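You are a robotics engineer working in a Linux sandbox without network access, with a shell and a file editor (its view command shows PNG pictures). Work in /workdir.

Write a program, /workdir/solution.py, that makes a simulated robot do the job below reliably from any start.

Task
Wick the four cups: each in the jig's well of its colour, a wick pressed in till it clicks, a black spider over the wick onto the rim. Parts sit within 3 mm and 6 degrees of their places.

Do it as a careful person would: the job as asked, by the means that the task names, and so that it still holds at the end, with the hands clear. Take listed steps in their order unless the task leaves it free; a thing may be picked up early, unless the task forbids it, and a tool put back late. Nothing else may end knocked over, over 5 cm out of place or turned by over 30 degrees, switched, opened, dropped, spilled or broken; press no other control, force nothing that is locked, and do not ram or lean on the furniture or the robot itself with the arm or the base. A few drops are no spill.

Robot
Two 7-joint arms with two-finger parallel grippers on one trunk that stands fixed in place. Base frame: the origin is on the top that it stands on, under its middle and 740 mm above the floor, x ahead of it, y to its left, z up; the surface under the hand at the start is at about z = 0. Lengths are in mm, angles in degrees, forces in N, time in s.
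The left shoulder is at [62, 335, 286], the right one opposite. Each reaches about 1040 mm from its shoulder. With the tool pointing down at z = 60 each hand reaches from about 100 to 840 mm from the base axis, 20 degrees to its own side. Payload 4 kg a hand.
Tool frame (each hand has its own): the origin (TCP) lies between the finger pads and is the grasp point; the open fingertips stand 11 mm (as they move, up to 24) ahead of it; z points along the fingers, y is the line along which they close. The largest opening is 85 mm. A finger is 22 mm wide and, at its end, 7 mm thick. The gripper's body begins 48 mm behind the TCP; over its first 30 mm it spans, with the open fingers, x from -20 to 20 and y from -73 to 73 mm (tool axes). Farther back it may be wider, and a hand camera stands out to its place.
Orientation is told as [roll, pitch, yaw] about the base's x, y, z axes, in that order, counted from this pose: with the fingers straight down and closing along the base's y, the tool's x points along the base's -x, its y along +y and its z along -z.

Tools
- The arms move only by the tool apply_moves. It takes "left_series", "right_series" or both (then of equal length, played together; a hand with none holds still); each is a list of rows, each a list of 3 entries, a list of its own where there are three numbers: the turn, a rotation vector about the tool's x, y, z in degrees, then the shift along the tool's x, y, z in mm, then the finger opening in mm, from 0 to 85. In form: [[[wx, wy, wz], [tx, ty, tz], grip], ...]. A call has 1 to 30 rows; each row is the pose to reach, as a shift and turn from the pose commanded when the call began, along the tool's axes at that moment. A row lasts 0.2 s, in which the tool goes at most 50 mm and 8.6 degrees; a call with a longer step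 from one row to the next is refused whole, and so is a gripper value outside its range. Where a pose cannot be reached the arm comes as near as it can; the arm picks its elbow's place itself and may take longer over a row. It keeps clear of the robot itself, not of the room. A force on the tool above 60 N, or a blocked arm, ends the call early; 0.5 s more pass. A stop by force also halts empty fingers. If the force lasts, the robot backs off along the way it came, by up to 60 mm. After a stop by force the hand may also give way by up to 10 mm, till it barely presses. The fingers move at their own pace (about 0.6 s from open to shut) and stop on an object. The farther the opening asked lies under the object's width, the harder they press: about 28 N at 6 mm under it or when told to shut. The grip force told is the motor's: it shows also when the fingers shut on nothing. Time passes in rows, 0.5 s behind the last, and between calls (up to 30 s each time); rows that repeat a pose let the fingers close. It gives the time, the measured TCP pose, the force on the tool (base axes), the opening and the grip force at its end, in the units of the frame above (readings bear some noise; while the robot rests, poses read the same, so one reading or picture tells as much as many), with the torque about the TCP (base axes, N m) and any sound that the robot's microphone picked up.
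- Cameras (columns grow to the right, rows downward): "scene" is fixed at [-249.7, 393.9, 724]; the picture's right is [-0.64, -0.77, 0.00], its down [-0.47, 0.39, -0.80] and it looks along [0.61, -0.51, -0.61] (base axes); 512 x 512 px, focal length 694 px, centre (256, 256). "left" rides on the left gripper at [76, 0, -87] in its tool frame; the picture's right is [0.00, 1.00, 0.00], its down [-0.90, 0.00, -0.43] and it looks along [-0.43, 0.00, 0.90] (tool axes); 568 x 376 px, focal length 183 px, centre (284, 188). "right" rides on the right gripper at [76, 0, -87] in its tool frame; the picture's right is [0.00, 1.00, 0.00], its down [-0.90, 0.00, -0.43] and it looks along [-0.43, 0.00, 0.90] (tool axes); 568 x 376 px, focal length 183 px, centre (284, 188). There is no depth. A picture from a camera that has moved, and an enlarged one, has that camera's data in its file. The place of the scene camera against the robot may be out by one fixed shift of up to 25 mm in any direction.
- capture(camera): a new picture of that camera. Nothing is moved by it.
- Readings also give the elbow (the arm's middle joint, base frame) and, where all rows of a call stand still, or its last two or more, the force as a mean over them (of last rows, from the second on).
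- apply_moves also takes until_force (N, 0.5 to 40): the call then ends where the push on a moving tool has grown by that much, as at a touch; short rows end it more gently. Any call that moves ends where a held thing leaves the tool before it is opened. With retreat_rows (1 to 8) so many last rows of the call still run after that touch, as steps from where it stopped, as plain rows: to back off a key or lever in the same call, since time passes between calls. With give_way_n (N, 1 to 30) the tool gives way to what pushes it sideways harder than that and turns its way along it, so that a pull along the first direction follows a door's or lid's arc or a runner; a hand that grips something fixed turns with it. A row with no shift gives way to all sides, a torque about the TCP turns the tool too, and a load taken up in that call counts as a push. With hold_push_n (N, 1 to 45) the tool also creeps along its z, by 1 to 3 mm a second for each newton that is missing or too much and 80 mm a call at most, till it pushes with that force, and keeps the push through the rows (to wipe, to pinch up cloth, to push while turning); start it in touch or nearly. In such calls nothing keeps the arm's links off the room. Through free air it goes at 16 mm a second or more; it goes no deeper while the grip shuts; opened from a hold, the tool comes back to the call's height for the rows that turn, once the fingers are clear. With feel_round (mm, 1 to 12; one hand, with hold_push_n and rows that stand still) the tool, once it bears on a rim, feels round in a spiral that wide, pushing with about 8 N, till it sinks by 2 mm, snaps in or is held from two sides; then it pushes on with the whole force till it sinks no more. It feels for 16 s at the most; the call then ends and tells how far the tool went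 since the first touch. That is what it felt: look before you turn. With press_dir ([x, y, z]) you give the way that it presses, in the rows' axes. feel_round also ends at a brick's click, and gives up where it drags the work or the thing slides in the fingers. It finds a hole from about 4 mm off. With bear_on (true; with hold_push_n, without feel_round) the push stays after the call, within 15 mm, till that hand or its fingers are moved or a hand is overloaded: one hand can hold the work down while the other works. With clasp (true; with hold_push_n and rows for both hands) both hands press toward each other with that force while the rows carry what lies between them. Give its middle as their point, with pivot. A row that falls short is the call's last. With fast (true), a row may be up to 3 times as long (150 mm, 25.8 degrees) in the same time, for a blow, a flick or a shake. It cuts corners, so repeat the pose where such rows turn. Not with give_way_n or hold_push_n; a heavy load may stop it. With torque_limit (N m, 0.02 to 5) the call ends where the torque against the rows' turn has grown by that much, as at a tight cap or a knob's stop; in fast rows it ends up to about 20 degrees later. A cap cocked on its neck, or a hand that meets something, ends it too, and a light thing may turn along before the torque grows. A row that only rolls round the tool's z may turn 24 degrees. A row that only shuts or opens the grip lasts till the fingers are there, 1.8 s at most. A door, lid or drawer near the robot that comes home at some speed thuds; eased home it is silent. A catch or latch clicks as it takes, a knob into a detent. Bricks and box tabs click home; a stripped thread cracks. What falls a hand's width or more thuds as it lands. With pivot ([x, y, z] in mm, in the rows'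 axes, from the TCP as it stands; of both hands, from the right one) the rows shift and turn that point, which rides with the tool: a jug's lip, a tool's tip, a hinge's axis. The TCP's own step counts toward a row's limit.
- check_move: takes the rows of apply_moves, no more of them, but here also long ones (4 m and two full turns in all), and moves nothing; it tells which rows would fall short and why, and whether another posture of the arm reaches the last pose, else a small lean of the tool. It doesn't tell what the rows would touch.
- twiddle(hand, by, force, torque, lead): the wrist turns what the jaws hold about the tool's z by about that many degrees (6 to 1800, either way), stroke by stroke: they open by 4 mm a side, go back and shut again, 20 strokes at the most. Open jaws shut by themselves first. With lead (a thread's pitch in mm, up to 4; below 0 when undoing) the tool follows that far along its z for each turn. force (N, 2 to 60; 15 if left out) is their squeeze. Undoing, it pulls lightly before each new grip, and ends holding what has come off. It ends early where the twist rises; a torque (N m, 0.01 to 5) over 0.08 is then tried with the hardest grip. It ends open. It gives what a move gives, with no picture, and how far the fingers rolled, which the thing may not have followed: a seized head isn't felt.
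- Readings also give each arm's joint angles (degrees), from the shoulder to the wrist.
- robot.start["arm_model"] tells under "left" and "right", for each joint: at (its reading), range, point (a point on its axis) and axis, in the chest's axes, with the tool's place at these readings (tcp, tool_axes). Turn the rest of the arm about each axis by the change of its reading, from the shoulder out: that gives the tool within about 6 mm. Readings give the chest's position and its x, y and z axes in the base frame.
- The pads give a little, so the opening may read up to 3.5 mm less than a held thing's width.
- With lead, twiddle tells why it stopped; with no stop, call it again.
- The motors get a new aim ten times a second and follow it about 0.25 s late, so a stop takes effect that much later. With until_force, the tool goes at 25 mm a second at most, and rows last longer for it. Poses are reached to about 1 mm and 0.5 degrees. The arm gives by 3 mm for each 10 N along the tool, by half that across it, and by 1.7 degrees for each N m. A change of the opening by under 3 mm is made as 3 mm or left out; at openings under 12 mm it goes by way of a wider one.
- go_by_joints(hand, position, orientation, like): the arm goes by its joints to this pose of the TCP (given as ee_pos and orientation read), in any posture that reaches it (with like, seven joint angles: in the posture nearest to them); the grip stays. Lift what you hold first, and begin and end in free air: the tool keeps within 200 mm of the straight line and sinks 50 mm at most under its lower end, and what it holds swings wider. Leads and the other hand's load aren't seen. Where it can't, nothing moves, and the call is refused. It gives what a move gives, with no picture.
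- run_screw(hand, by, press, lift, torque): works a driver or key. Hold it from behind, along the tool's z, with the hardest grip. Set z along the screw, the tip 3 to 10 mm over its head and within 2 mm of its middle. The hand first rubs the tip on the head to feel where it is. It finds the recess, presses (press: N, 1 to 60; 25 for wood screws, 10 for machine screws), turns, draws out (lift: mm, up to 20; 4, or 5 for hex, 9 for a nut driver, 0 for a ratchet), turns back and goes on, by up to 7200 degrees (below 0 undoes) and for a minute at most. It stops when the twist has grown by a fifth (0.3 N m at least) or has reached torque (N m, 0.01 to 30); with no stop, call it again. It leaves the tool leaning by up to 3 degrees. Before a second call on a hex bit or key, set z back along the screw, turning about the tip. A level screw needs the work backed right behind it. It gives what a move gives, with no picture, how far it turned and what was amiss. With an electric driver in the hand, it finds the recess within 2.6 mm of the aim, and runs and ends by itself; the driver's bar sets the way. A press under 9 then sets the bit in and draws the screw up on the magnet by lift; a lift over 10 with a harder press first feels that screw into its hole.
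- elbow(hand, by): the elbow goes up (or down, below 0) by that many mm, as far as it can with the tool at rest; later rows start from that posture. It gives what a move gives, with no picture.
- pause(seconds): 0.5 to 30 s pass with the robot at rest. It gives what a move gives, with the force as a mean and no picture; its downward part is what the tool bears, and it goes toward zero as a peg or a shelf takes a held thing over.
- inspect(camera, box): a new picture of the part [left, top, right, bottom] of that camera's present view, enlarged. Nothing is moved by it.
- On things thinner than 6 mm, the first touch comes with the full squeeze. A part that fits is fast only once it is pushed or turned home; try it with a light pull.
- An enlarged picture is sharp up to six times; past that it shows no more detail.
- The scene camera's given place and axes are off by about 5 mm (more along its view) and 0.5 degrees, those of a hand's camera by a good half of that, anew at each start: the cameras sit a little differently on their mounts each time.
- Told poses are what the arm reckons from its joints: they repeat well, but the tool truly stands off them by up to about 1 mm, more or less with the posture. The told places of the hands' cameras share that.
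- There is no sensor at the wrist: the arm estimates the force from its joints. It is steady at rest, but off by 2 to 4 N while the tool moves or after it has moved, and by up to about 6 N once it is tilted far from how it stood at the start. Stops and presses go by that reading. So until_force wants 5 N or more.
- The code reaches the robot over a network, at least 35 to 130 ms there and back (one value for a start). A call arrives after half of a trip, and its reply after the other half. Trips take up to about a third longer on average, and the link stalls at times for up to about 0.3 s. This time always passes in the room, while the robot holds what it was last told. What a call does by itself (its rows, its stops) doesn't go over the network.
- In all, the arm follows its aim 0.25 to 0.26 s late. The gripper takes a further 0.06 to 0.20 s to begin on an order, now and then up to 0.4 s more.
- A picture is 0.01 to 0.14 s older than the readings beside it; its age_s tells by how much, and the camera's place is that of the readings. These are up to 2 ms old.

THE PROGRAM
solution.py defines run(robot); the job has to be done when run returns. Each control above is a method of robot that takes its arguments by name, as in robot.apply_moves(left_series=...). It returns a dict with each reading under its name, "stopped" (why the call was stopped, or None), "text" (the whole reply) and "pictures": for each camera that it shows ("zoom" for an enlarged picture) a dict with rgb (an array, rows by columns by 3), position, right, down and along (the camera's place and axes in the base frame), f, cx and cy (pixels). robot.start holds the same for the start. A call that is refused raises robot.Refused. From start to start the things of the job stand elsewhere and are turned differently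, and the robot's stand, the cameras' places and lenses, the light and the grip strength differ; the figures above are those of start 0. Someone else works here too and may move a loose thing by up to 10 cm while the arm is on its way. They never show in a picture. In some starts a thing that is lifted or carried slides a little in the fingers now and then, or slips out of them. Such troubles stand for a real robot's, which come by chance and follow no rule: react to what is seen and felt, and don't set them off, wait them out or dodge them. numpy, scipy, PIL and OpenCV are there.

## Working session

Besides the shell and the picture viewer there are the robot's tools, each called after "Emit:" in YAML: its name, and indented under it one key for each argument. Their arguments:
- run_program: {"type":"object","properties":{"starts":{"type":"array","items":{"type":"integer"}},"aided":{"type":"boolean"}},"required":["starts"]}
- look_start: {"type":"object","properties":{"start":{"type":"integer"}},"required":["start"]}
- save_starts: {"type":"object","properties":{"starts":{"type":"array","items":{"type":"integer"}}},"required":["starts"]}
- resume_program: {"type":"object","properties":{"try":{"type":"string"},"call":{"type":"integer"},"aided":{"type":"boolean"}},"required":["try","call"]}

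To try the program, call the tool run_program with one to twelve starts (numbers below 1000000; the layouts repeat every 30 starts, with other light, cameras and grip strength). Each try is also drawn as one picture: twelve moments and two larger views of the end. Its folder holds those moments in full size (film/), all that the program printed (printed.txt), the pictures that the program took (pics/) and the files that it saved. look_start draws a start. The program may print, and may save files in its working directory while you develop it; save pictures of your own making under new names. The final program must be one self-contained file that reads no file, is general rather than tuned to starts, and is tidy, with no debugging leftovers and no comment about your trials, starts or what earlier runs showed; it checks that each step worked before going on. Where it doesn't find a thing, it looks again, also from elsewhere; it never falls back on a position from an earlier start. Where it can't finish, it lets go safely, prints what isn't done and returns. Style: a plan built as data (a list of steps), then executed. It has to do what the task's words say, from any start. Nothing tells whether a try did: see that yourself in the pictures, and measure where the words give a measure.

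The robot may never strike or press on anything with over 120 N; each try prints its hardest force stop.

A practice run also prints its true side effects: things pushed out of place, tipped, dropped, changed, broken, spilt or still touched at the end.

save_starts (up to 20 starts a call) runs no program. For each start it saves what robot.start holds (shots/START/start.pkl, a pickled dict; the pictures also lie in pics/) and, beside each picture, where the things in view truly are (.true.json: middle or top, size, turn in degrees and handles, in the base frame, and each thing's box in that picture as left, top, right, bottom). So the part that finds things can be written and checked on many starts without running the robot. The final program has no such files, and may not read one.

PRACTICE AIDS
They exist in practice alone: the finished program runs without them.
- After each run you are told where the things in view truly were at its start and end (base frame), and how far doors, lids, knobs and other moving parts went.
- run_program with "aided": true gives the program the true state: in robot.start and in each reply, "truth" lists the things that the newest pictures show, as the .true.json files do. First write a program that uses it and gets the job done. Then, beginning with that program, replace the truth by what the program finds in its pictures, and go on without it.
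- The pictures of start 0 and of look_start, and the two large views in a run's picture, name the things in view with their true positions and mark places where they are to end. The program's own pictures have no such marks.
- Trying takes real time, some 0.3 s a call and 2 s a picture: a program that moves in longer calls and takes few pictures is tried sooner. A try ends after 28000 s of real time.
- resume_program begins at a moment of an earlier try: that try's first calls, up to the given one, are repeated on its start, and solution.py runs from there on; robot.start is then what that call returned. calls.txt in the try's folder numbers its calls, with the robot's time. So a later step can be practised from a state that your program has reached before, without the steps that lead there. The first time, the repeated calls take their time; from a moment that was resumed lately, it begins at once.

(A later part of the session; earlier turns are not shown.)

```bash
cd /workdir; cat dev/src/30_vision.py
```

```text
# ---------------------------------------------------------------- shapes

def ring(radius, z, x=0.0, y=0.0):
    """A closed level circle."""
    return radius * along(np.linspace(0.0, 360.0, 41)) + [x, y, z]


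def rectangle(half, z, x=0.0, y=0.0):
    corners = np.array([[1, 1, 0], [-1, 1, 0], [-1, -1, 0], [1, -1, 0], [1, 1, 0]])
    return corners * [half[0], half[1], 0.0] + [x, y, z]


def lathe(*profile):
    """The corners of a convex round body with the given (radius, z) profile."""
    return np.vstack([ring(radius, z)[:-1] for radius, z in profile])


def box(x, y, z):
    return np.array([[a, b, c] for a in x for b in y for c in z], float)


def dots(curve, spacing):
    """Evenly spaced points of a curve, and its direction at each."""
    length = np.append(0.0, np.cumsum(np.linalg.norm(np.diff(curve, axis=0), axis=1)))
    count = max(2, int(length[-1] / spacing))
    at = (np.arange(count) + 0.5) * length[-1] / count
    piece = np.searchsorted(length, at) - 1
    direction = (curve[piece + 1] - curve[piece]) / np.diff(length)[piece, None]
    return curve[piece] + direction * (at - length[piece])[:, None], direction


def any_edge(step):
    return np.linalg.norm(step, axis=-1)


def dark_inside(step):
    return step[..., 0]


def bright_inside(step):
    return -step[..., 0]


def colour_edge(step):
    return np.linalg.norm(step * [0.55, 1.0, 1.0], axis=-1)


@dataclass
class Shape:
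    """Convex solids whose joint silhouette shows, and closed curves that show from above.

    contrast tells how much a step of colour, from inside to outside, looks like its edge.
    """
    solids: list
    marks: list
    contrast: callable
    spacing: float

    def placed(self, pose):
        return [pose.points(solid) for solid in self.solids]


def gripper_solids(opening):
    """Convex solids in the tool frame that cover what the hand's camera sees of the gripper."""
    tip, inner = fingertip(opening), opening / 2
    knuckle = box((-16, 16), (inner - 1, inner + 25), (tip - 43, tip - 60))
    finger = [box((-12, 12), (inner - 0.5, inner + 9), (tip + 1, tip - 43)),
              np.vstack([box((-9, 9), (inner + 5, inner + 15), (tip - 8,)),
                         box((-15, 15), (inner + 5, inner + 28), (tip - 45,))]),
              np.vstack([knuckle, box((-21, 21), (5, 50), (-85, -100))]),
              np.vstack([knuckle, box((-15, 15), (50, 75), (-65, -100))])]
    return finger + [solid * [1, -1, 1] for solid in finger] + [box((-38, 38), (-45, 45), (-66, -130))]


# ---------------------------------------------------------------- pictures

TO_SHADE_AND_HUE = np.array([[1 / 3, 1 / 3, 1 / 3], [0.71, -0.71, 0.0], [0.41, 0.41, -0.82]], np.float32)


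class View:
    """A picture with its camera and the solids that block its sight.

    Colours are logarithms (shade and two hue axes), so that shadow and colour cast only add to them.
    """

    def __init__(self, picture, mount, blinds=()):
        axes = np.column_stack([picture[name] for name in ("right", "down", "along")])
        self.told = Pose(np.array(picture["position"], float), axes)
        self.eye = self.told @ mount
        self.f, self.middle = float(picture["f"]), np.array([picture["cx"], picture["cy"]], float)
        rgb = np.asarray(picture["rgb"], np.float32)
        self.size = np.array(rgb.shape[1::-1])
        rgb = rgb * (190.0 / max(float(np.percentile(rgb, 80)), 4.0))
        grain = float(np.median(np.abs(rgb - cv2.GaussianBlur(rgb, (0, 0), 1.5))))
        self.blur = float(np.clip(0.5 + 0.13 * grain, 0.7, 2.2))
        self.colour = np.log(cv2.GaussianBlur(rgb, (0, 0), self.blur) + 25.0) @ TO_SHADE_AND_HUE.T
        self.faint = 0.04 + 0.006 * grain
        self.open = np.ones(rgb.shape[:2], np.uint8)
        for solid in blinds:
            if self.depth(solid).max() > 10.0:
                hull = cv2.convexHull(np.clip(self.project(solid), -2e4, 2e4).astype(np.int32))
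                cv2.fillConvexPoly(self.open, hull, 0)

    def depth(self, points):
        return (points - self.eye.p) @ self.eye.R[:, 2]

    def project(self, points):
        local = (points - self.eye.p) @ self.eye.R
        return self.middle + self.f * local[..., :2] / np.maximum(local[..., 2:], 5.0)

    def scale(self, points):
        """Pixels to the millimetre."""
        return self.f / np.maximum(self.depth(points), 5.0)

    def read(self, pixels, image=None):
        grid = np.clip(pixels - 0.5, -9.0, 9e3).astype(np.float32).reshape(len(pixels), -1, 2)
        values = cv2.remap(self.colour if image is None else image, grid, None, cv2.INTER_LINEAR,
                           borderMode=cv2.BORDER_REPLICATE)
        return values.reshape(pixels.shape[:-1] + values.shape[2:])

    def shows(self, pixels):
        inside = np.all((pixels > 3.0) & (pixels < self.size - 3.0), axis=-1)
        column, row = np.moveaxis(np.clip(pixels, 0, self.size - 1).astype(int), -1, 0)
        return inside & (self.open[row, column] > 0)

    def colour_at(self, points):
        """The middle colour at those of the points that show, or None."""
        pixels = self.project(points)
        seen = self.shows(pixels)
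        return np.median(self.read(pixels[seen]), axis=0) if seen.sum() >= 3 else None

    def outline(self, shape, pose):
        """The shape's edge points that show (in its own frame), their normals in the picture,
        and the share of its outline that they make up."""
        hulls = [solid[cv2.convexHull(self.project(pose.points(solid)).astype(np.float32),
                                      returnPoints=False)[:, 0]] for solid in shape.solids]
        above = pose.inverse().points(self.eye.p)[2]
        curves = ([np.vstack([hull, hull[:1]]) for hull in hulls]
                  + [mark for mark in shape.marks if above > mark[0, 2]])
        polygons = [self.project(pose.points(curve)) for curve in curves]
        found, whole = [], 0
        for index, (curve, polygon) in enumerate(zip(curves, polygons)):
            points, direction = dots(curve, shape.spacing)
            pixels = self.project(pose.points(points))
            tangent = self.project(pose.points(points + 0.1 * direction)) - pixels
            sense = np.sign(cv2.contourArea(polygon.astype(np.float32), oriented=True))
            normals = sense * tangent[:, ::-1] * [1, -1] / (np.linalg.norm(tangent, axis=1)[:, None] + 1e-9)
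            free = np.ones(len(points), bool)
            for other in range(len(hulls)):
                if index < len(hulls) and other != index:
                    free &= ~enclosed(pixels + 2.0 * normals, polygons[other])
            whole += free.sum()
            free &= self.shows(pixels) & self.shows(pixels + 3.0 * normals)
            found.append(np.hstack([points, normals])[free])
        found = np.vstack(found)
        return found[:, :3], found[:, 3:], len(found) / max(whole, 1)

    def edges(self, points, normals, reach, contrast, keep=5):
        """The likeliest edges across each outline point: their offsets in pixels, and weights."""
        half = int(np.ceil(reach * np.median(self.scale(points)))) + 3
        offsets = np.arange(-half, half + 1.0)
        probes = self.project(points)[:, None] + offsets[:, None] * normals[:, None]
        profile = self.read(probes)
        strength = contrast(profile[:, 2:] - profile[:, :-2]) * (0.6 + 0.6 * self.blur)
        before, here, after = strength[:, :-2], strength[:, 1:-1], strength[:, 2:]
        peak = (here > before) & (here >= after) & (here > 0) & self.shows(probes[:, 2:-2])
        place = offsets[2:-2] + 0.5 * (before - after) / np.minimum(before - 2 * here + after, -1e-6)
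        weight = peak * here ** 2 / (here ** 2 + self.faint ** 2)
        best = np.argsort(-weight, axis=1)[:, :keep]
        return np.take_along_axis(place * peak, best, 1), np.take_along_axis(weight, best, 1)


class Camera:
    """The camera on a hand."""

    def __init__(self, arm):
        self.arm = arm
        self.mount = Pose(np.zeros(3))
        self.whole = View(self.picture(), self.mount)
        self.place = arm.pose.inverse() @ self.whole.told

    def picture(self, box=None):
        robot, side = self.arm.robot, self.arm.side
        if box is None:
            return robot.capture(camera=side)["pictures"][side]
        return robot.inspect(camera=side, box=box)["pictures"]["zoom"]

    def look(self, points=None, blinds=()):
        """A view, enlarged on the points if there are any; a dim one is the mean of several pictures."""
        self.arm.rest()
        box = None
        if points is not None:
            self.whole.eye = self.arm.pose @ self.place @ self.mount
            pixels = self.whole.project(points)
            low = np.clip(pixels.min(0) - 8.0, 0.0, self.whole.size - 60.0)
            high = np.clip(pixels.max(0) + 8.0, low + 40.0, self.whole.size)
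            box = [int(value) for value in (*low, *high)]
        pictures = [self.picture(box)]
        if np.percentile(pictures[0]["rgb"], 80) < 60:
            pictures += [self.picture(box) for _ in range(3)]
        mean = dict(pictures[0], rgb=np.mean([picture["rgb"] for picture in pictures], axis=0))
        gripper = [self.arm.pose.points(solid) for solid in gripper_solids(self.arm.width)]
        return View(mean, self.mount, gripper + list(blinds))


def enclosed(points, polygon):
    """Which points lie in a closed convex polygon."""
    side, to = np.diff(polygon, axis=0), points[:, None] - polygon[:-1]
    cross = side[:, 0] * to[..., 1] - side[:, 1] * to[..., 0]
    return np.all(cross >= 0, axis=1) | np.all(cross <= 0, axis=1)


# ---------------------------------------------------------------- fitting a shape to pictures

@dataclass
class Sighting:
    """A fitted pose, the share of its visible outline that lies on edges, the share that is
    visible, and for each view the matched points, normals, pixels and weights."""
    pose: Pose
    support: float = 0.0
    seen: float = 0.0
    matches: list = field(default_factory=list)


def freedom(x=0.0, y=0.0, z=0.0, roll=0.0, pitch=0.0, yaw=0.0):
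    """How far a pose may be off, along and about the axes of a frame."""
    return np.array([x, y, z, roll, pitch, yaw], float)


def nudged(pose, frame, change):
    """The pose shifted along, and turned about, the axes of a frame."""
    return frame @ Pose(change[:3], turn(change[3:])) @ frame.inverse() @ pose


def consensus(slopes, offsets, weights, blur, drift, spread, rng):
    """The change, in units of the prior's spread, that lays most outline points on an edge."""
    def agreement(changes, width):
        miss = offsets - (changes @ slopes.T)[..., None]
        return miss, weights * np.exp(-0.5 * (miss / (width * blur[:, None])) ** 2)

    def merit(changes, width):
        return (agreement(changes, width)[1].max(-1).mean(-1)
                - 0.004 * np.sum((changes + drift) ** 2, axis=1))
    changes = rng.uniform(-1.0, 1.0, (600 if spread > 0.5 else 60, len(drift))) * 1.6 * spread
    changes[0] = 0.0
    width = max(1.0, 0.25 * spread * np.median(np.linalg.norm(slopes, axis=1) / blur))
    changes = changes[np.argsort(-merit(changes, width))[:12]]
    for width in np.geomspace(width, 1.0, 8):
        miss, fit = agreement(changes, width)
        fit = fit / (fit.sum(-1, keepdims=True) + 0.15) / (width * blur[:, None]) ** 2 / 4.0
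        normal = np.einsum("sn,ni,nj->sij", fit.sum(-1), slopes, slopes) + np.eye(len(drift))
        pull = (fit * miss).sum(-1) @ slopes - changes - drift
        changes = changes + np.linalg.solve(normal, pull[..., None])[..., 0]
    best = changes[np.argmax(merit(changes, 1.0))]
    return best, agreement(best[None], 1.0)[1][0]


def fit(shape, guess, views, leeway, frame=None):
    """Lay a shape's outline on the edges in the views, starting from a guess with that leeway."""
    frame = frame or Pose(guess.p)
    axes = np.diag(leeway)[leeway > 0]
    drift, rng = np.zeros(len(axes)), np.random.default_rng(0)
    sighting = Sighting(guess)
    for spread in (1.0, 0.3, 0.1):
        pose, rows, shares = sighting.pose, [], []
        for view in views:
            points, normals, share = view.outline(shape, pose)
            shares.append(share)
            if len(points) < 12:
                continue
            pixels, scale = view.project(pose.points(points)), view.scale(pose.points(points))
            moved = [nudged(guess, frame, drift @ axes + 0.05 * axis).points(points) for axis in axes]
            slopes = 20.0 * np.sum((view.project(np.array(moved)) - pixels) * normals, axis=-1).T
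            reach = 1.0 + 1.8 * spread * np.percentile(np.linalg.norm(slopes, axis=1) / scale, 80)
            offsets, weights = view.edges(pose.points(points), normals, reach, shape.contrast)
            blur = np.hypot(0.55 + 0.2 * view.blur, 0.25 * scale)
            rows.append((slopes, offsets, weights, blur, (view, points, normals, pixels)))
        if not rows:
            return Sighting(guess)
        change, agreed = consensus(*(np.concatenate([row[k] for row in rows]) for k in range(4)),
                                   drift, spread, rng)
        drift = drift + change
        sighting = Sighting(nudged(guess, frame, drift @ axes), float(agreed.max(1).mean()), max(shares))
    for (_, offsets, _, _, (view, points, normals, pixels)), part in zip(
            rows, np.split(agreed, np.cumsum([len(row[0]) for row in rows]))):
        chosen = np.take_along_axis(offsets, part.argmax(1)[:, None], 1)
        sighting.matches.append((view, points, normals, pixels + chosen * normals, part.max(1)))
    return sighting


def likely_places(view, curves, level, centre, radius, pixel, yaws, count):
    """Where level curves lie best on a view's edges, for a thing standing at that level."""
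    steps = np.arange(-radius, radius + pixel, pixel)
    x, y = np.meshgrid(centre[0] + steps, centre[1] + steps)
    ground = np.stack([x, y, np.full_like(x, level + np.vstack(curves)[:, 2].mean())], -1)
    pixels = view.project(ground)
    shown = view.shows(pixels) & (view.depth(ground) > 30.0)
    if not shown.any():
        return []
    shrink = pixel * float(np.median(view.scale(ground[shown])))
    top = view.read(pixels, cv2.GaussianBlur(view.colour, (0, 0), max(0.3, 0.5 * shrink)))
    gx, gy = (cv2.Sobel(top, -1, a, 1 - a) / 4.0 for a in (1, 0))
    power = (np.sum(gx ** 2 + gy ** 2, -1) + view.faint ** 2) / (cv2.erode(shown.astype(np.uint8), None) + 1e-9)
    fields = [(np.sum(gx ** 2 - gy ** 2, -1) / power).astype(np.float32),
              (np.sum(2 * gx * gy, -1) / power).astype(np.float32)]
    points, direction = (np.vstack(part) for part in zip(*(dots(curve, pixel) for curve in curves)))
    half = int(np.linalg.norm(points[:, :2], axis=1).max() / pixel) + 2
    best, best_yaw = np.zeros(x.shape, np.float32), np.zeros(x.shape)
    for yaw in yaws:
        column, row = np.rint(points @ spin(yaw).T / pixel + half).astype(int).T[:2]
        across = 2 * (np.arctan2(direction[:, 1], direction[:, 0]) + np.radians(yaw + 90.0))
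        score = np.zeros_like(best)
        for edge_field, wave in zip(fields, (np.cos(across), np.sin(across))):
            kernel = np.zeros((2 * half + 1,) * 2, np.float32)
            np.add.at(kernel, (row, column), wave / len(points))
            score += cv2.filter2D(edge_field, -1, kernel, borderType=cv2.BORDER_CONSTANT)
        best_yaw[score > best] = yaw
        best = np.maximum(best, score)
    rows, columns = np.nonzero((best == ndimage.maximum_filter(best, 7)) & (best > 0.12))
    order = np.argsort(-best[rows, columns])[:count]
    return [upright(x[r, c], y[r, c], level, best_yaw[r, c]) for r, c in zip(rows[order], columns[order])]


def relief(view, radius, sign):
    """How much brighter (sign 1) or darker (sign -1) each pixel is than what lies within a radius of it."""
    return cv2.morphologyEx(sign * view.colour[..., 0], cv2.MORPH_TOPHAT, disc(radius))


def pale_line(view, scale):
    return relief(view, 4.5 * scale, 1.0) / 0.15


def dark_bar(view, scale):
    return relief(view, 13.0 * scale, -1.0) / 0.55


def painted_rim(view, scale):
    change = cv2.morphologyEx(view.colour[..., 1:], cv2.MORPH_GRADIENT, np.ones((3, 3), np.uint8))
    return np.maximum(pale_line(view, scale), np.linalg.norm(change, axis=-1) / 0.12)


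@dataclass
class Skeleton:
    """Points of a thing that stand out in a filtered picture (core), points beside it that do not (halo),
    and points that it can rest on (feet)."""
    likeness: callable
    core: np.ndarray
    halo: np.ndarray
    feet: np.ndarray


def likely_poses(skeleton, views, centre, radius, room):
    """Poses around a place, the likeliest first, in which a thing rests on something and matches all views."""
    rng, middle, images = np.random.default_rng(0), skeleton.core.mean(0), []
    for view in views:
        image = np.where(view.open > 0, np.minimum(skeleton.likeness(view, view.scale(centre)), 1.0), 0.3)
        image[[0, -1]] = image[:, [0, -1]] = 0.3
        images.append(cv2.GaussianBlur(image.astype(np.float32), (0, 0), 0.8))

    def likeness(points):
        pixels = [np.clip(view.project(points), 0, view.size - 1).astype(int) for view in views]
        return np.mean([image[at[..., 1], at[..., 0]] for image, at in zip(images, pixels)], axis=0)

    def merit(R, p):
        core, halo, feet = ((points - middle) @ R.transpose(0, 2, 1) + p[:, None]
                            for points in (skeleton.core, skeleton.halo, skeleton.feet))
        sunk = np.max(room.ground(feet, -2) - feet[..., 2], axis=1)
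        afloat = np.min(feet[..., 2] - room.ground(feet, 4), axis=1)
        return (likeness(core).mean(1) - 0.6 * likeness(halo).sum(1) / max(1, len(skeleton.halo))
                - 0.03 * np.maximum(np.maximum(sunk, afloat) - 3.0, 0.0) - (R[:, 2, 2] < -0.7))
    spots = rng.uniform([*centre[:2] - radius, 0.0], [*centre[:2] + radius, 115.0], (1000000, 3))
    spots = spots[np.argsort(-likeness(spots))[:int(55 * radius)]].repeat(20, axis=0)
    R = Rotation.from_quat(rng.normal(size=(len(spots), 4))).as_matrix()
    p = spots - np.einsum("nij,nj->ni", R, rng.choice(skeleton.core, len(R)) - middle)
    merits = np.concatenate([merit(*batch) for batch in zip(np.array_split(R, 10), np.array_split(p, 10))])
    for keep, spread in ((2000, 2.0), (800, 1.5), (300, 1.0), (100, 0.5)):
        order = np.argsort(-merits)
        _, firsts = np.unique(np.rint(np.c_[p / 10.0, 1.5 * R[:, :, 2]][order]), axis=0, return_index=True)
        best = order[np.sort(firsts)[:keep]]
        R, p, merits = R[best], p[best], merits[best]
        for _ in range(24000 // keep):
            step = spread * rng.normal(size=(2, len(R), 3)) * rng.random((2, len(R), 1))
            new_R, new_p = turn(5.0 * step[0]) @ R, p + 2.5 * step[1]
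            new_merits = merit(new_R, new_p)
            better = new_merits > merits
            R[better], p[better], merits[better] = new_R[better], new_p[better], new_merits[better]
    return [Pose(p[k] - R[k] @ middle, R[k]) for k in np.argsort(-merits)]


def true_mount(sightings):
    """How a camera sits on its mount, and where the jig stands, from several sightings of the jig."""
    matches = [match for sighting in sightings for match in sighting.matches]
    rough = sightings[-1].pose

    def unpack(q):
        return (Pose(3.0 * q[:3], turn(0.4 * q[3:6])),
                upright(*(rough.p[:2] + 10.0 * q[6:8]), 0.0, rough.yaw + 2.0 * q[8]))

    def misses(q):
        mount, jig = unpack(q)
        parts = [q]
        for view, points, normals, pixels, weights in matches:
            view.eye = view.told @ mount
            miss = np.sum((view.project(jig.points(points)) - pixels) * normals, axis=1)
            parts.append(weights * miss / view.scale(jig.points(points)))
        return np.concatenate(parts)
    solution = optimize.least_squares(misses, np.zeros(9), loss="soft_l1")
    return *unpack(solution.x), float(np.sqrt(np.mean(solution.fun[9:] ** 2)))
```

```bash
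cd /workdir; cat dev/src/35_things.py
```

```text
# ---------------------------------------------------------------- the things

def threefold(solid):
    return [solid @ spin(angle).T for angle in (0.0, 120.0, 240.0)]


def strip(half_width, start, end, z):
    """The two long sides of a bar that lies along x."""
    return [np.array([[start, y, z], [end, y, z]]) for y in (-half_width, half_width)]


def leaflet_slice(low, high):
    return np.vstack([box((LEAFLET_LEAN * z,), (-LEAFLET_HALF, LEAFLET_HALF), (z,)) for z in (low, high)])


ROBOT_SOLIDS = [lathe((radius, 0.0), (radius, top)) + [x, y, 0.0] for x, y, radius, top in
                ((0, 0, 50, 900), (45, 0, 35, 95), (60, 330, 50, 330), (60, -330, 50, 330))]
JIG_SOLID = box((-JIG_HALF[0], JIG_HALF[0]), (-JIG_HALF[1], JIG_HALF[1]), (0.0, JIG_TOP))
JIG = Shape([], [rectangle(JIG_HALF, JIG_TOP)]
            + [rectangle(LABEL_HALF, JIG_TOP, x, LABEL_Y) for x in WELL_X]
            + [ring(28.0, JIG_TOP, x, WELL_Y) for x in WELL_X], any_edge, 5.0)
LEAFLET = Shape([leaflet_slice(0.0, LEAFLET_TOP)], [], bright_inside, 6.0)

# A colour's tint on a label against the jig's wood, and its hue on a cup's rim against the cup's inside.
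LABEL_TINT = {"pink": (0.06, -0.26), "teal": (-0.54, -0.51), "orange": (0.08, 0.21), "purple": (0.01, -0.56)}
RIM_HUE = {"pink": 0.0, "teal": -148.0, "orange": 59.0, "purple": -67.0}


@dataclass(eq=False)
class Kind:
    """A kind of part: how it looks, how it is held and where it belongs."""
    name: str
    shape: Shape
    skeleton: Skeleton
    top_view: list          # its edges as they show from above when it stands
    pixel: float            # the size of the details in them
    support: float          # the least share of its outline that has to lie on edges
    period: float           # the turn after which it looks the same; 0 if it is round
    radius: float
    height: float
    width: float            # of what the fingers close on
    shaft: tuple            # the heights between which it has that width
    openings: tuple         # of the fingers on their way to it, the best first
    squeeze: float
    finger_heights: tuple   # of the fingertips over its foot, the best first
    finger_depth: float     # how far the fingertips reach past the pinch
    hover: float            # its foot's height before it goes in
    seat: float


CUP = Kind(
    "cup", Shape([lathe((24.4, 0.0), (25.9, 1.5), (25.9, 59.0), (25.2, CUP_HEIGHT))], [ring(24.0, CUP_HEIGHT)],
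                 colour_edge, 2.0),
    Skeleton(painted_rim, core=np.vstack([lathe((25.0, CUP_HEIGHT))[::2], lathe((25.5, 0.0))[::4]]),
             halo=np.zeros((0, 3)), feet=lathe(*((25.9, z) for z in (0.0, 20.0, 40.0, CUP_HEIGHT)))[::4]),
    [ring(23.5, CUP_HEIGHT)], pixel=1.5, support=0.45, period=0.0, radius=CUP_RADIUS, height=CUP_HEIGHT,
    width=52.0, shaft=(4.0, 56.0), openings=(66.0, 59.0), squeeze=46.0, finger_heights=(34.0, 18.0, 42.0),
    finger_depth=10.0, hover=JIG_TOP + 12.0, seat=WELL_FLOOR)

WICK_DISC = Shape([lathe((WICK_RADIUS, 0.0), (WICK_RADIUS, 1.0), (2.5, 4.0))], [], any_edge, 1.0)
WICK_ROD = np.linspace(5.0 * UP, 90.0 * UP, 16)
WICK = Kind(
    "wick", Shape(WICK_DISC.solids + [lathe((1.6, 4.0), (1.6, 91.5))], [], any_edge, 1.0),
    Skeleton(pale_line, core=WICK_ROD, halo=np.zeros((0, 3)),
             feet=np.vstack([WICK_ROD, lathe((WICK_RADIUS, 0.0))[::5]])),
    [ring(WICK_RADIUS, 1.0)], pixel=1.0, support=0.55, period=0.0, radius=WICK_RADIUS, height=WICK_HEIGHT,
    width=3.0, shaft=(10.0, 88.0), openings=(24.0, 13.0), squeeze=0.0, finger_heights=(64.0, 26.0, 45.0, 10.0, 74.0),
    finger_depth=14.0, hover=RIM + 12.0, seat=WICK_SEAT)

SPIDER_SHAPE = Shape([lathe((7.7, 7.0), (7.7, 23.7), (2.3, SPIDER_HEIGHT))]
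                     + threefold(box((0.0, SPIDER_RADIUS), (-3.3, 3.3), (7.3, 9.8)))
                     + threefold(np.vstack([box((26.3, SPIDER_RADIUS), (-3.3, 3.3), (7.3,)),
                                            box((28.3, SPIDER_RADIUS), (-3.3, 3.3), (0.0,))])),
                     [], dark_inside, 1.0)
SPIDER_LEG = np.vstack([box((12, 18, 24, 28.5), (0,), (8.5,)), box((4,), (0,), (12, 21)), [29, 0, 2]])
SPIDER = Kind(
    "spider", SPIDER_SHAPE,
    Skeleton(dark_bar, core=np.vstack(threefold(SPIDER_LEG)),
             halo=np.vstack(threefold(np.vstack([box((18, 27), (-8, 8), (8.5,)), [14, 0, 19], [36, 0, 8]]))),
             feet=np.vstack(threefold(SPIDER_LEG * [1.0, 1.0, 1.15] - 2.0 * UP) + [lathe((7.7, 23.7))[::7]])),
    [leg for side in strip(3.6, 8.0, SPIDER_RADIUS, 9.0) for leg in threefold(side)],
    pixel=1.2, support=0.52, period=120.0, radius=SPIDER_RADIUS, height=SPIDER_HEIGHT,
    width=15.4, shaft=(10.0, 24.0), openings=(30.0, 23.0), squeeze=8.0, finger_heights=(12.0,), finger_depth=4.0,
    hover=WICK_SEAT + WICK_HEIGHT + 12.0, seat=SPIDER_SEAT)

KINDS = (CUP, WICK, SPIDER)


@dataclass(eq=False)
class Part:
    kind: Kind
    pose: Pose
    colour: str = None
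    support: float = 0.0

    @property
    def solids(self):
        return self.kind.shape.placed(self.pose)

    @property
    def corners(self):
        return np.vstack(self.solids)

    def surroundings(self, margin):
        """Points that span the part and a margin round it."""
        return np.vstack([self.corners[::5] + shift for shift in margin * along(np.arange(0.0, 360.0, 90.0))])

    @property
    def middle(self):
        return self.pose.points(UP * self.kind.height / 2)

    @property
    def level(self):
        """The height of what it rests on."""
        return float(self.corners[:, 2].min())

    @property
    def lies(self):
        return self.pose.lean > 50.0

    @property
    def stands_free(self):
        """Whether it stands upright on the table or on a board."""
        return self.pose.lean < 4.0 and self.level < BOARD_TOP + 3.0

    @property
    def shaft(self):
        """Points a millimetre apart on the stretch of its axis by which it can be held."""
        return self.pose.points(np.arange(*self.kind.shaft)[:, None] * UP)

    def overlaps(self, other):
        gaps = np.linalg.norm(self.shaft[::3, None] - other.shaft[::3], axis=-1)
        return self.kind is other.kind and gaps.min() < 5.0 + 0.6 * self.kind.width


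def solids_of(parts):
    return [solid for part in parts for solid in part.solids]


# ---------------------------------------------------------------- recognising

def hue_step(view, pose, points, others):
    """How the hue at some points of a thing differs from that at others; zero if they do not show."""
    colours = [view.colour_at(pose.points(spots)) for spots in (points, others)]
    return np.zeros(2) if any(colour is None for colour in colours) else (colours[0] - colours[1])[1:]


def cup_colour(views, pose):
    """The colour of a cup; None if it has none, or if its mouth and its bottom show the wrong way round."""
    middle, around = lathe((12.0, 20.0), (12.0, 40.0)), lathe((48.0, -15.0), (48.0, 75.0))
    mouth, bottom = lathe((20.0, CUP_HEIGHT), (14.0, CUP_HEIGHT)), lathe((12.0, 0.0), (6.0, 0.0))
    steps = []
    for view in views:
        eye = pose.inverse().points(view.eye.p)
        facing = (eye[2] - CUP_HEIGHT / 2) / np.linalg.norm(eye)
        paint = hue_step(view, pose, middle, around)
        if pose.lean < 50.0 or facing > 0.8:
            steps.append(hue_step(view, pose, ring(25.0, 59.7), mouth))
            continue
        bare = np.linalg.norm(hue_step(view, pose, middle, mouth if facing > 0 else bottom))
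        if 0.4 < abs(facing) < 0.8 and (bare > 0.5 * np.linalg.norm(paint)) != (facing > 0):
            return None
        steps.append(paint)
    step = max(steps, key=np.linalg.norm)
    if np.linalg.norm(step) < 0.04:
        return None
    return min(RIM_HUE, key=lambda name: abs(wrap(RIM_HUE[name] - bearing(step))))


def recognise(kind, views, guess, leeway, frame=None, strictness=1.0):
    """The part of that kind which the views show near a guessed pose, or None."""
    sighting = fit(kind.shape, guess, views, leeway, frame)
    if sighting.support < strictness * kind.support or sighting.seen < 0.25:
        return None
    part = Part(kind, sighting.pose, support=sighting.support)
    if kind is CUP:
        part.colour = cup_colour(views, part.pose)
        return part if part.colour else None
    if kind is WICK:
        disc_support = fit(WICK_DISC, part.pose, views, freedom(0.3, 0.3)).support
        part.support = 0.7 * part.support + 0.3 * disc_support
        return part if disc_support > 0.45 * strictness ** 2 else None
    return part


def distinct(parts):
    """The best supported of those sightings that overlap, the best first."""
    kept = []
    for part in sorted(filter(None, parts), key=lambda part: -part.support):
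        if not any(part.overlaps(other) for other in kept):
            kept.append(part)
    return kept


def standing_parts(kind, view, centre, radius):
    """Rough sightings, in one view, of parts that stand on the table or a board around a place."""
    yaws, found = np.arange(0.0, kind.period or 1.0, 6.0), []
    for place in likely_places(view, kind.top_view, BOARD_TOP / 2, centre, radius, kind.pixel, yaws, 10):
        sighting = fit(kind.shape, place, [view], freedom(2, 2, 1, yaw=5.0 if kind.period else 0.0))
        if sighting.support > 0.7 * kind.support and sighting.seen > 0.25:
            found.append(Part(kind, sighting.pose, support=sighting.support))
    return distinct(found)


def fallen_parts(kind, views, centre, radius, room, known, strictness):
    """Sightings, in views from several sides, of parts other than the known ones that rest in any way near a place."""
    def is_new(part):
        return part is not None and not any(part.overlaps(other) for other in known)
    guesses, found = [], []
    for guess in filter(is_new, (Part(kind, pose) for pose in likely_poses(kind.skeleton, views, centre, radius, room))):
        if len(guesses) < 14 and all(np.linalg.norm(guess.middle - other.middle) > 12.0 or angle_between(
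                guess.pose.R[:, 2], other.pose.R[:, 2]) > 25.0 for other in guesses):
            guesses.append(guess)
    for guess in guesses:
        flipped = guess.pose @ Pose(UP * kind.height, turn([180.0, 0.0, 0.0]))
        for pose in (guess.pose, flipped) if guess.lies and not kind.period else (guess.pose,):
            leeway = freedom(3, 3, 6, 6, 6, 8.0 if kind.period else 0.0)
            found.append(recognise(kind, views, pose, leeway, Pose(guess.middle, pose.R), strictness))
    return distinct(filter(is_new, found))


def read_labels(views, jig):
    """The labels' colours along the jig, and how badly their tints match those colours."""
    tints = []
    for x in WELL_X:
        label = jig.points(block((x - 16, x + 16), (-43, -33), (JIG_TOP, JIG_TOP), 5.0))
        wood = jig.points(np.vstack([block((at - 2, at + 2), (-46, -30), (JIG_TOP, JIG_TOP), 4.0)
                                     for at in (x - 31, x + 31)]))
        pairs = [(view.colour_at(label), view.colour_at(wood)) for view in views]
        steps = [(a - b)[1:] for a, b in pairs if a is not None and b is not None]
        tints.append(np.median(steps, axis=0) if steps else None)

    def mismatch(colours):
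        return min(np.mean([0.25 if tint is None else np.linalg.norm(tint / vividness - LABEL_TINT[colour])
                            for tint, colour in zip(tints, colours)]) for vividness in np.geomspace(0.6, 2.4, 13))
    colours = min(permutations(LABEL_TINT), key=mismatch)
    return colours, mismatch(colours)


def find_jig(view, centre):
    places = likely_places(view, JIG.marks, 0.0, centre, 330.0, 3.0, np.arange(0.0, 360.0, 3.0), 5)
    sightings = [fit(JIG, place, [view], freedom(4, 4, 4, 0.5, 0.5, 2)) for place in places]
    rated = [(sighting.support * np.sqrt(sighting.seen) - read_labels([view], sighting.pose)[1], sighting)
             for sighting in sightings if sighting.support > 0.5]
    rating, sighting = max(rated, key=lambda pair: pair[0], default=(0.0, None))
    return sighting if rating > 0.3 else None


def find_leaflet(view, centre):
    foot = [np.array([[0.0, -LEAFLET_HALF, 0.0], [0.0, LEAFLET_HALF, 0.0]])]
    places = likely_places(view, foot, 0.0, centre, 280.0, 3.0, np.arange(-30.0, 31.0, 2.0), 12)
    sightings = [fit(LEAFLET, place, [view], freedom(5, 40, yaw=2), place) for place in places]
    best = max(sightings, key=lambda sighting: sighting.support * np.sqrt(sighting.seen), default=None)
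    return best.pose if best and best.support > 0.5 and best.seen > 0.25 else None


def find_boards(view, centre, radius):
    """The solids of the boards around a place."""
    found = []
    for half in BOARD_HALVES:
        shape = Shape([], [rectangle(half, BOARD_TOP)], colour_edge, 4.0)
        solid = box((-half[0], half[0]), (-half[1], half[1]), (0.0, BOARD_TOP))
        for place in likely_places(view, shape.marks, 0.0, centre, radius, 3.0, np.arange(0.0, 180.0, 3.0), 3):
            sighting = fit(shape, place, [view], freedom(3, 3, yaw=2))
            if sighting.support > 0.5 and sighting.seen > 0.6:
                found.append((sighting.support, sighting.pose.points(solid)))
    boards = []
    for _, solid in sorted(found, key=lambda pair: -pair[0]):
        if all(apart(solid.mean(0), other.mean(0)) > 150.0 for other in boards):
            boards.append(solid)
    return boards
```

```bash
cd /workdir; cat dev/src/40_poses.py dev/src/45_table.py
```

```text
# ---------------------------------------------------------------- choosing poses

@dataclass
class Move:
    """An arm's way to take a part and to bring it into a target pose; held is its pose in the tool frame."""
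    arm: Arm
    opening: float
    held: Pose
    target: Pose = None


def way_up(pose):
    """The steepest way off a part that stays between the fingers, for each millimetre of height."""
    direction = UP - pose.R[:, 1] * pose.R[2, 1]
    return direction / direction[2]


def slant_cost(slant):
    return 0.15 * slant + 0.006 * slant ** 2


def awkwardness(side, pose, opening, room):
    """The cost of bringing a hand down to a pose; infinite if it cannot be done."""
    cost = strain(side, pose)
    if cost == np.inf:
        return cost
    points = hand_points(opening)
    placed = pose.points(points)
    body, level = placed[points[:, 2] < -30.0], placed[:, 2].min() + 0.5
    if np.min(body[:, 2] - room.ground(body)) < 8.0:
        return np.inf
    crowding = next((penalty for margin, penalty in ((14, 0.0), (8, 5.0), (4, 14.0), (2, 35.0))
                     if room.rise(placed, margin, level) <= 0.0), np.inf)
    return (cost + crowding + 0.3 * strain(side, pose.shifted(UP * 70.0))
            + slant_cost(angle_between(pose.R[:, 2], -UP)) + 40.0 * abs(pose.R[2, 1]))


def hold(part, finger_height, R, opening, room):
    """The tool's pose on a part, with its axes R told in the part's frame and the fingertips off the ground."""
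    kind, tip = part.kind, fingertip(part.kind.width)
    pinch = finger_height - kind.finger_depth * R[2, 2] + 11.0 * abs(R[2, 0])
    pose = part.pose @ Pose(UP * pinch - R[:, 2] * (tip - kind.finger_depth), R)
    across = np.outer((-1, 1), (kind.width / 2, opening / 2, opening / 2 + 7.0)).ravel()
    ends = pose.points(box((-11.0, 0.0, 11.0), across, (tip,)))
    return pose.shifted(way_up(pose) * max(0.0, np.max(room.ground(ends, 2) - ends[:, 2])))


def ways_to_take(arm, part, room):
    """The ways in which an arm can grip a part, each with its cost, the cheapest first."""
    kind, shaft, corners, ways = part.kind, part.shaft, part.corners, []
    lean, uphill = part.pose.lean, bearing(part.pose.R[2])
    tilts = range(-16, 37, 4) if lean < 20.0 else np.outer((1, -1), lean + np.arange(-64, 33, 8)).ravel()
    for tilt, heading in product(tilts, uphill + np.arange(0, 360, 15)):
        R = attitude(heading, tilt)
        _, roll, down = (part.pose.R @ R)[2]
        if abs(roll) > 0.65 or down > -0.4:
            continue
        for (rank, finger_height), (narrow, opening) in product(enumerate(kind.finger_heights),
                                                                enumerate(kind.openings)):
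            pose = hold(part, finger_height, R, opening, room)
            x, _, z = pose.inverse().points(shaft).T
            on_pads = np.sum((np.abs(x) < 11.0) * np.clip((fingertip(kind.width) - z) / 4.0, 0.0, 1.0))
            if on_pads < 3.0 or pose.inverse().points(corners)[:, 2].min() < -44.0:
                continue
            cost = (awkwardness(arm.side, pose, opening, room) + 6.0 * rank + 12.0 * narrow
                    + 2.0 * max(0, 14 - on_pads) + 0.3 * max(0, -16 - tilt))
            if cost < np.inf:
                ways.append((cost, Move(arm, opening, pose.inverse() @ part.pose)))
    return sorted(ways, key=lambda way: way[0])


def plan_move(part, ways, targets, room):
    """The least awkward of the ways to hold a part, completed with one of the targets; None if none will do.

    Ways and targets come with their costs; the targets differ only in place and in their turn about the vertical.
    """
    least, best = np.inf, None
    for taking, move in ways if targets else ():
        tool = move.held.inverse()
        at_least = taking + slant_cost(angle_between((targets[0][1] @ tool).R[:, 2], -UP))
        for extra, target in (pair for pair in targets if at_least + pair[0] < least):
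            cost = taking + extra + awkwardness(move.arm.side, target @ tool, move.opening, room)
            if cost < least and move.arm.manages(part.pose @ tool, target @ tool):
                least, best = cost, replace(move, target=target)
    return best


def cost_of_raising(part):
    """How awkward it would be for either arm to take a lying part at the slant that lets it be stood up."""
    away = bearing(part.pose.R[:, 2])
    poses = (Pose(part.middle, attitude(away, 42.0)), Pose(part.middle, attitude(away + 180.0, -42.0)))
    return min(strain(side, pose) + strain(side, pose.shifted(UP * 70.0)) for side in SHOULDER for pose in poses)


def lookout(arm, room, point, distance, swing=0.0, side=None):
    """A pose from which a hand's camera looks down on a point, with the hand turned aside by about
    the swing; given a side (a bearing), the camera looks from that side at a slant."""
    gaze, points = np.array([-0.17, 0.0, 0.985]), hand_points(arm.opening)
    least, best = np.inf, None
    for farther, tilt, aside in product((0.0, 50.0, 100.0), range(-40, 33, 8), range(-80, 81, 16)):
        R = attitude(arm.outward(point) + aside, tilt)
        sight = R @ gaze if side is None else -0.46 * along(side) - 0.89 * UP
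        squint = angle_between(sight, R @ gaze)
        pose = Pose(point - (distance + farther) * sight - R @ arm.camera.place.p, R)
        cost = (strain(arm.side, pose) + 0.3 * abs(tilt) + 0.2 * abs(aside - swing) + 0.1 * farther
                + 0.03 * squint ** 2)
        if cost < least and squint < 32.0 and pose.p[2] > FREE_AIR and room.rise(pose.points(points), 20) <= 0.0:
            least, best = cost, pose
    return best


# ---------------------------------------------------------------- what is known

@dataclass(frozen=True)
class Step:
    """Put a part of this kind into the well of this colour."""
    kind: Kind
    colour: str

    def __str__(self):
        return f"the {self.kind.name} for the {self.colour} well"


class Table:
    """The things on the table, as far as they have been seen, and the steps that are done."""

    def __init__(self):
        self.jig = self.leaflet = None
        self.boards, self.wells = [], {}
        self.loose, self.done = [], []
        self.lost_at = {}

    def seat(self, step):
        return self.jig @ upright(self.wells[step.colour], WELL_Y, step.kind.seat, 90.0)

    def is_due(self, step):
        """Whether a step is the next one for its well."""
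        return step.kind is next((kind for kind in KINDS if Step(kind, step.colour) not in self.done), None)

    def is_home(self, step, part):
        seat, period = self.seat(step), step.kind.period
        return (part.colour in (None, step.colour) and apart(part.pose.p, seat.p) < 5.0
                and abs(part.pose.p[2] - seat.p[2]) < 2.5 and part.pose.lean < 4.5
                and not (period and abs(wrap(part.pose.yaw - seat.yaw, period)) > 4.5))

    def missing(self, kind):
        return sum(thing.kind is kind for thing in self.loose + self.done) < len(WELL_X)

    def lose(self, part):
        """Forget a part, but for where to look for it."""
        self.loose = [other for other in self.loose if other is not part]
        self.lost_at[part.kind] = part.middle

    def parts_for(self, step):
        """The loose parts that may serve for a step, the nearest to its seat first."""
        parts = [part for part in self.loose
                 if part.kind is step.kind and (part.lies or part.colour in (None, step.colour))]
        return sorted(parts, key=lambda part: apart(part.middle, self.seat(step).p))

    def in_the_way(self, step):
        """The loose parts that have come to rest in, or on, a step's well."""
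        return [part for part in self.loose if part.middle[2] > JIG_TOP
                and min(apart(point, self.seat(step).p) for point in part.shaft) < CUP_RADIUS + part.kind.width / 2]

    def seated(self, except_colour=None):
        return [Part(step.kind, self.seat(step)) for step in self.done if step.colour != except_colour]

    def extent(self):
        """The corners of the area that the work takes up."""
        corners = np.vstack(self.boards + [LEAST_WORK_AREA])
        return corners.min(0), corners.max(0)

    def areas(self, near):
        """Places whose surroundings cover the table, the nearest first."""
        low, high = self.extent()
        places = block((130.0, high[0] + 110.0), (low[1] - 50.0, high[1] + 50.0), (0.0, 0.0), 230.0)
        return sorted(places, key=lambda place: apart(place, near))

    def leaflet_solids(self):
        heights = np.linspace(0.0, LEAFLET_TOP, 14) if self.leaflet else []
        return [self.leaflet.points(leaflet_slice(low, high)) for low, high in zip(heights, heights[1:])]

    def tops(self):
        return self.boards + ([self.jig.points(JIG_SOLID)] if self.jig else [])

    def solids(self, except_part=None):
        parts = [part for part in self.loose + self.seated() if part is not except_part]
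        return self.leaflet_solids() + self.tops() + solids_of(parts)

    def hurdles(self):
        """What a hand has to pass over."""
        return Room(self.solids())

    def room(self, except_part=None):
        """What a hand has to keep clear of, with the robot itself and the bounds of the work."""
        low, high = self.extent()
        far, tall = (-2000.0, 2000.0), (0.0, 2000.0)
        bounds = [box((high[0] + MARGIN_AHEAD, far[1]), far, tall), box(far, (far[0], low[1] - MARGIN_ASIDE), tall),
                  box(far, (high[1] + MARGIN_ASIDE, far[1]), tall)]
        return Room(self.solids(except_part) + ROBOT_SOLIDS + bounds)

    def rests(self):
        """What a part can come to rest on: the tops and the seated cups, with their hollows."""
        cups = [part for part in self.seated() if part.kind is CUP]
        hollows = [self.jig.points(ring(23.0, WICK_SEAT, x, WELL_Y) if Step(CUP, colour) in self.done
                                   else ring(30.0, WELL_FLOOR, x, WELL_Y)) for colour, x in self.wells.items()]
        return Room(self.tops() + solids_of(cups), hollows)

    def free_spots(self, part, keep_lying=False):
        """Targets for a part on flat, free ground near it and near the jig, the handiest first."""
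        (_, right, _), (ahead, left, _) = self.extent()
        points = block((150.0, ahead + 60.0), (right, left), (0.0, 0.0), 35.0)
        room, reach = self.room(), part.kind.height / 2 + 12.0 if keep_lying else part.kind.radius + 12.0
        points[:, 2] = room.ground(points)
        free = ((room.ground(points, reach) == points[:, 2]) & (room.ground(points, -reach) == points[:, 2])
                & (room.ground(points, reach + 16.0) <= BOARD_TOP))
        spots = []
        for point in sorted(points[free], key=lambda point: apart(point, part.middle) + apart(point, self.jig.p)):
            handy = any(strain(side, Pose(point + 50.0 * UP, attitude(bearing(point - shoulder)))) < 8.0
                        for side, shoulder in SHOULDER.items())
            if handy and all(apart(point, spot) > 60.0 for spot in spots):
                spots.append(point)
        rest = part.pose.shifted(-part.middle).at_height(part.pose.p[2] - part.level + 2.0)
        targets = []
        for spot, yaw in product(spots[:16], range(0, 360, 20)):
            target = upright(*spot, yaw) @ rest if keep_lying else upright(*spot, yaw)
            targets.append((0.03 * (apart(spot, part.middle) + apart(spot, self.jig.p))
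                            + keep_lying * min(cost_of_raising(Part(part.kind, target)), 100.0), target))
        return targets
```

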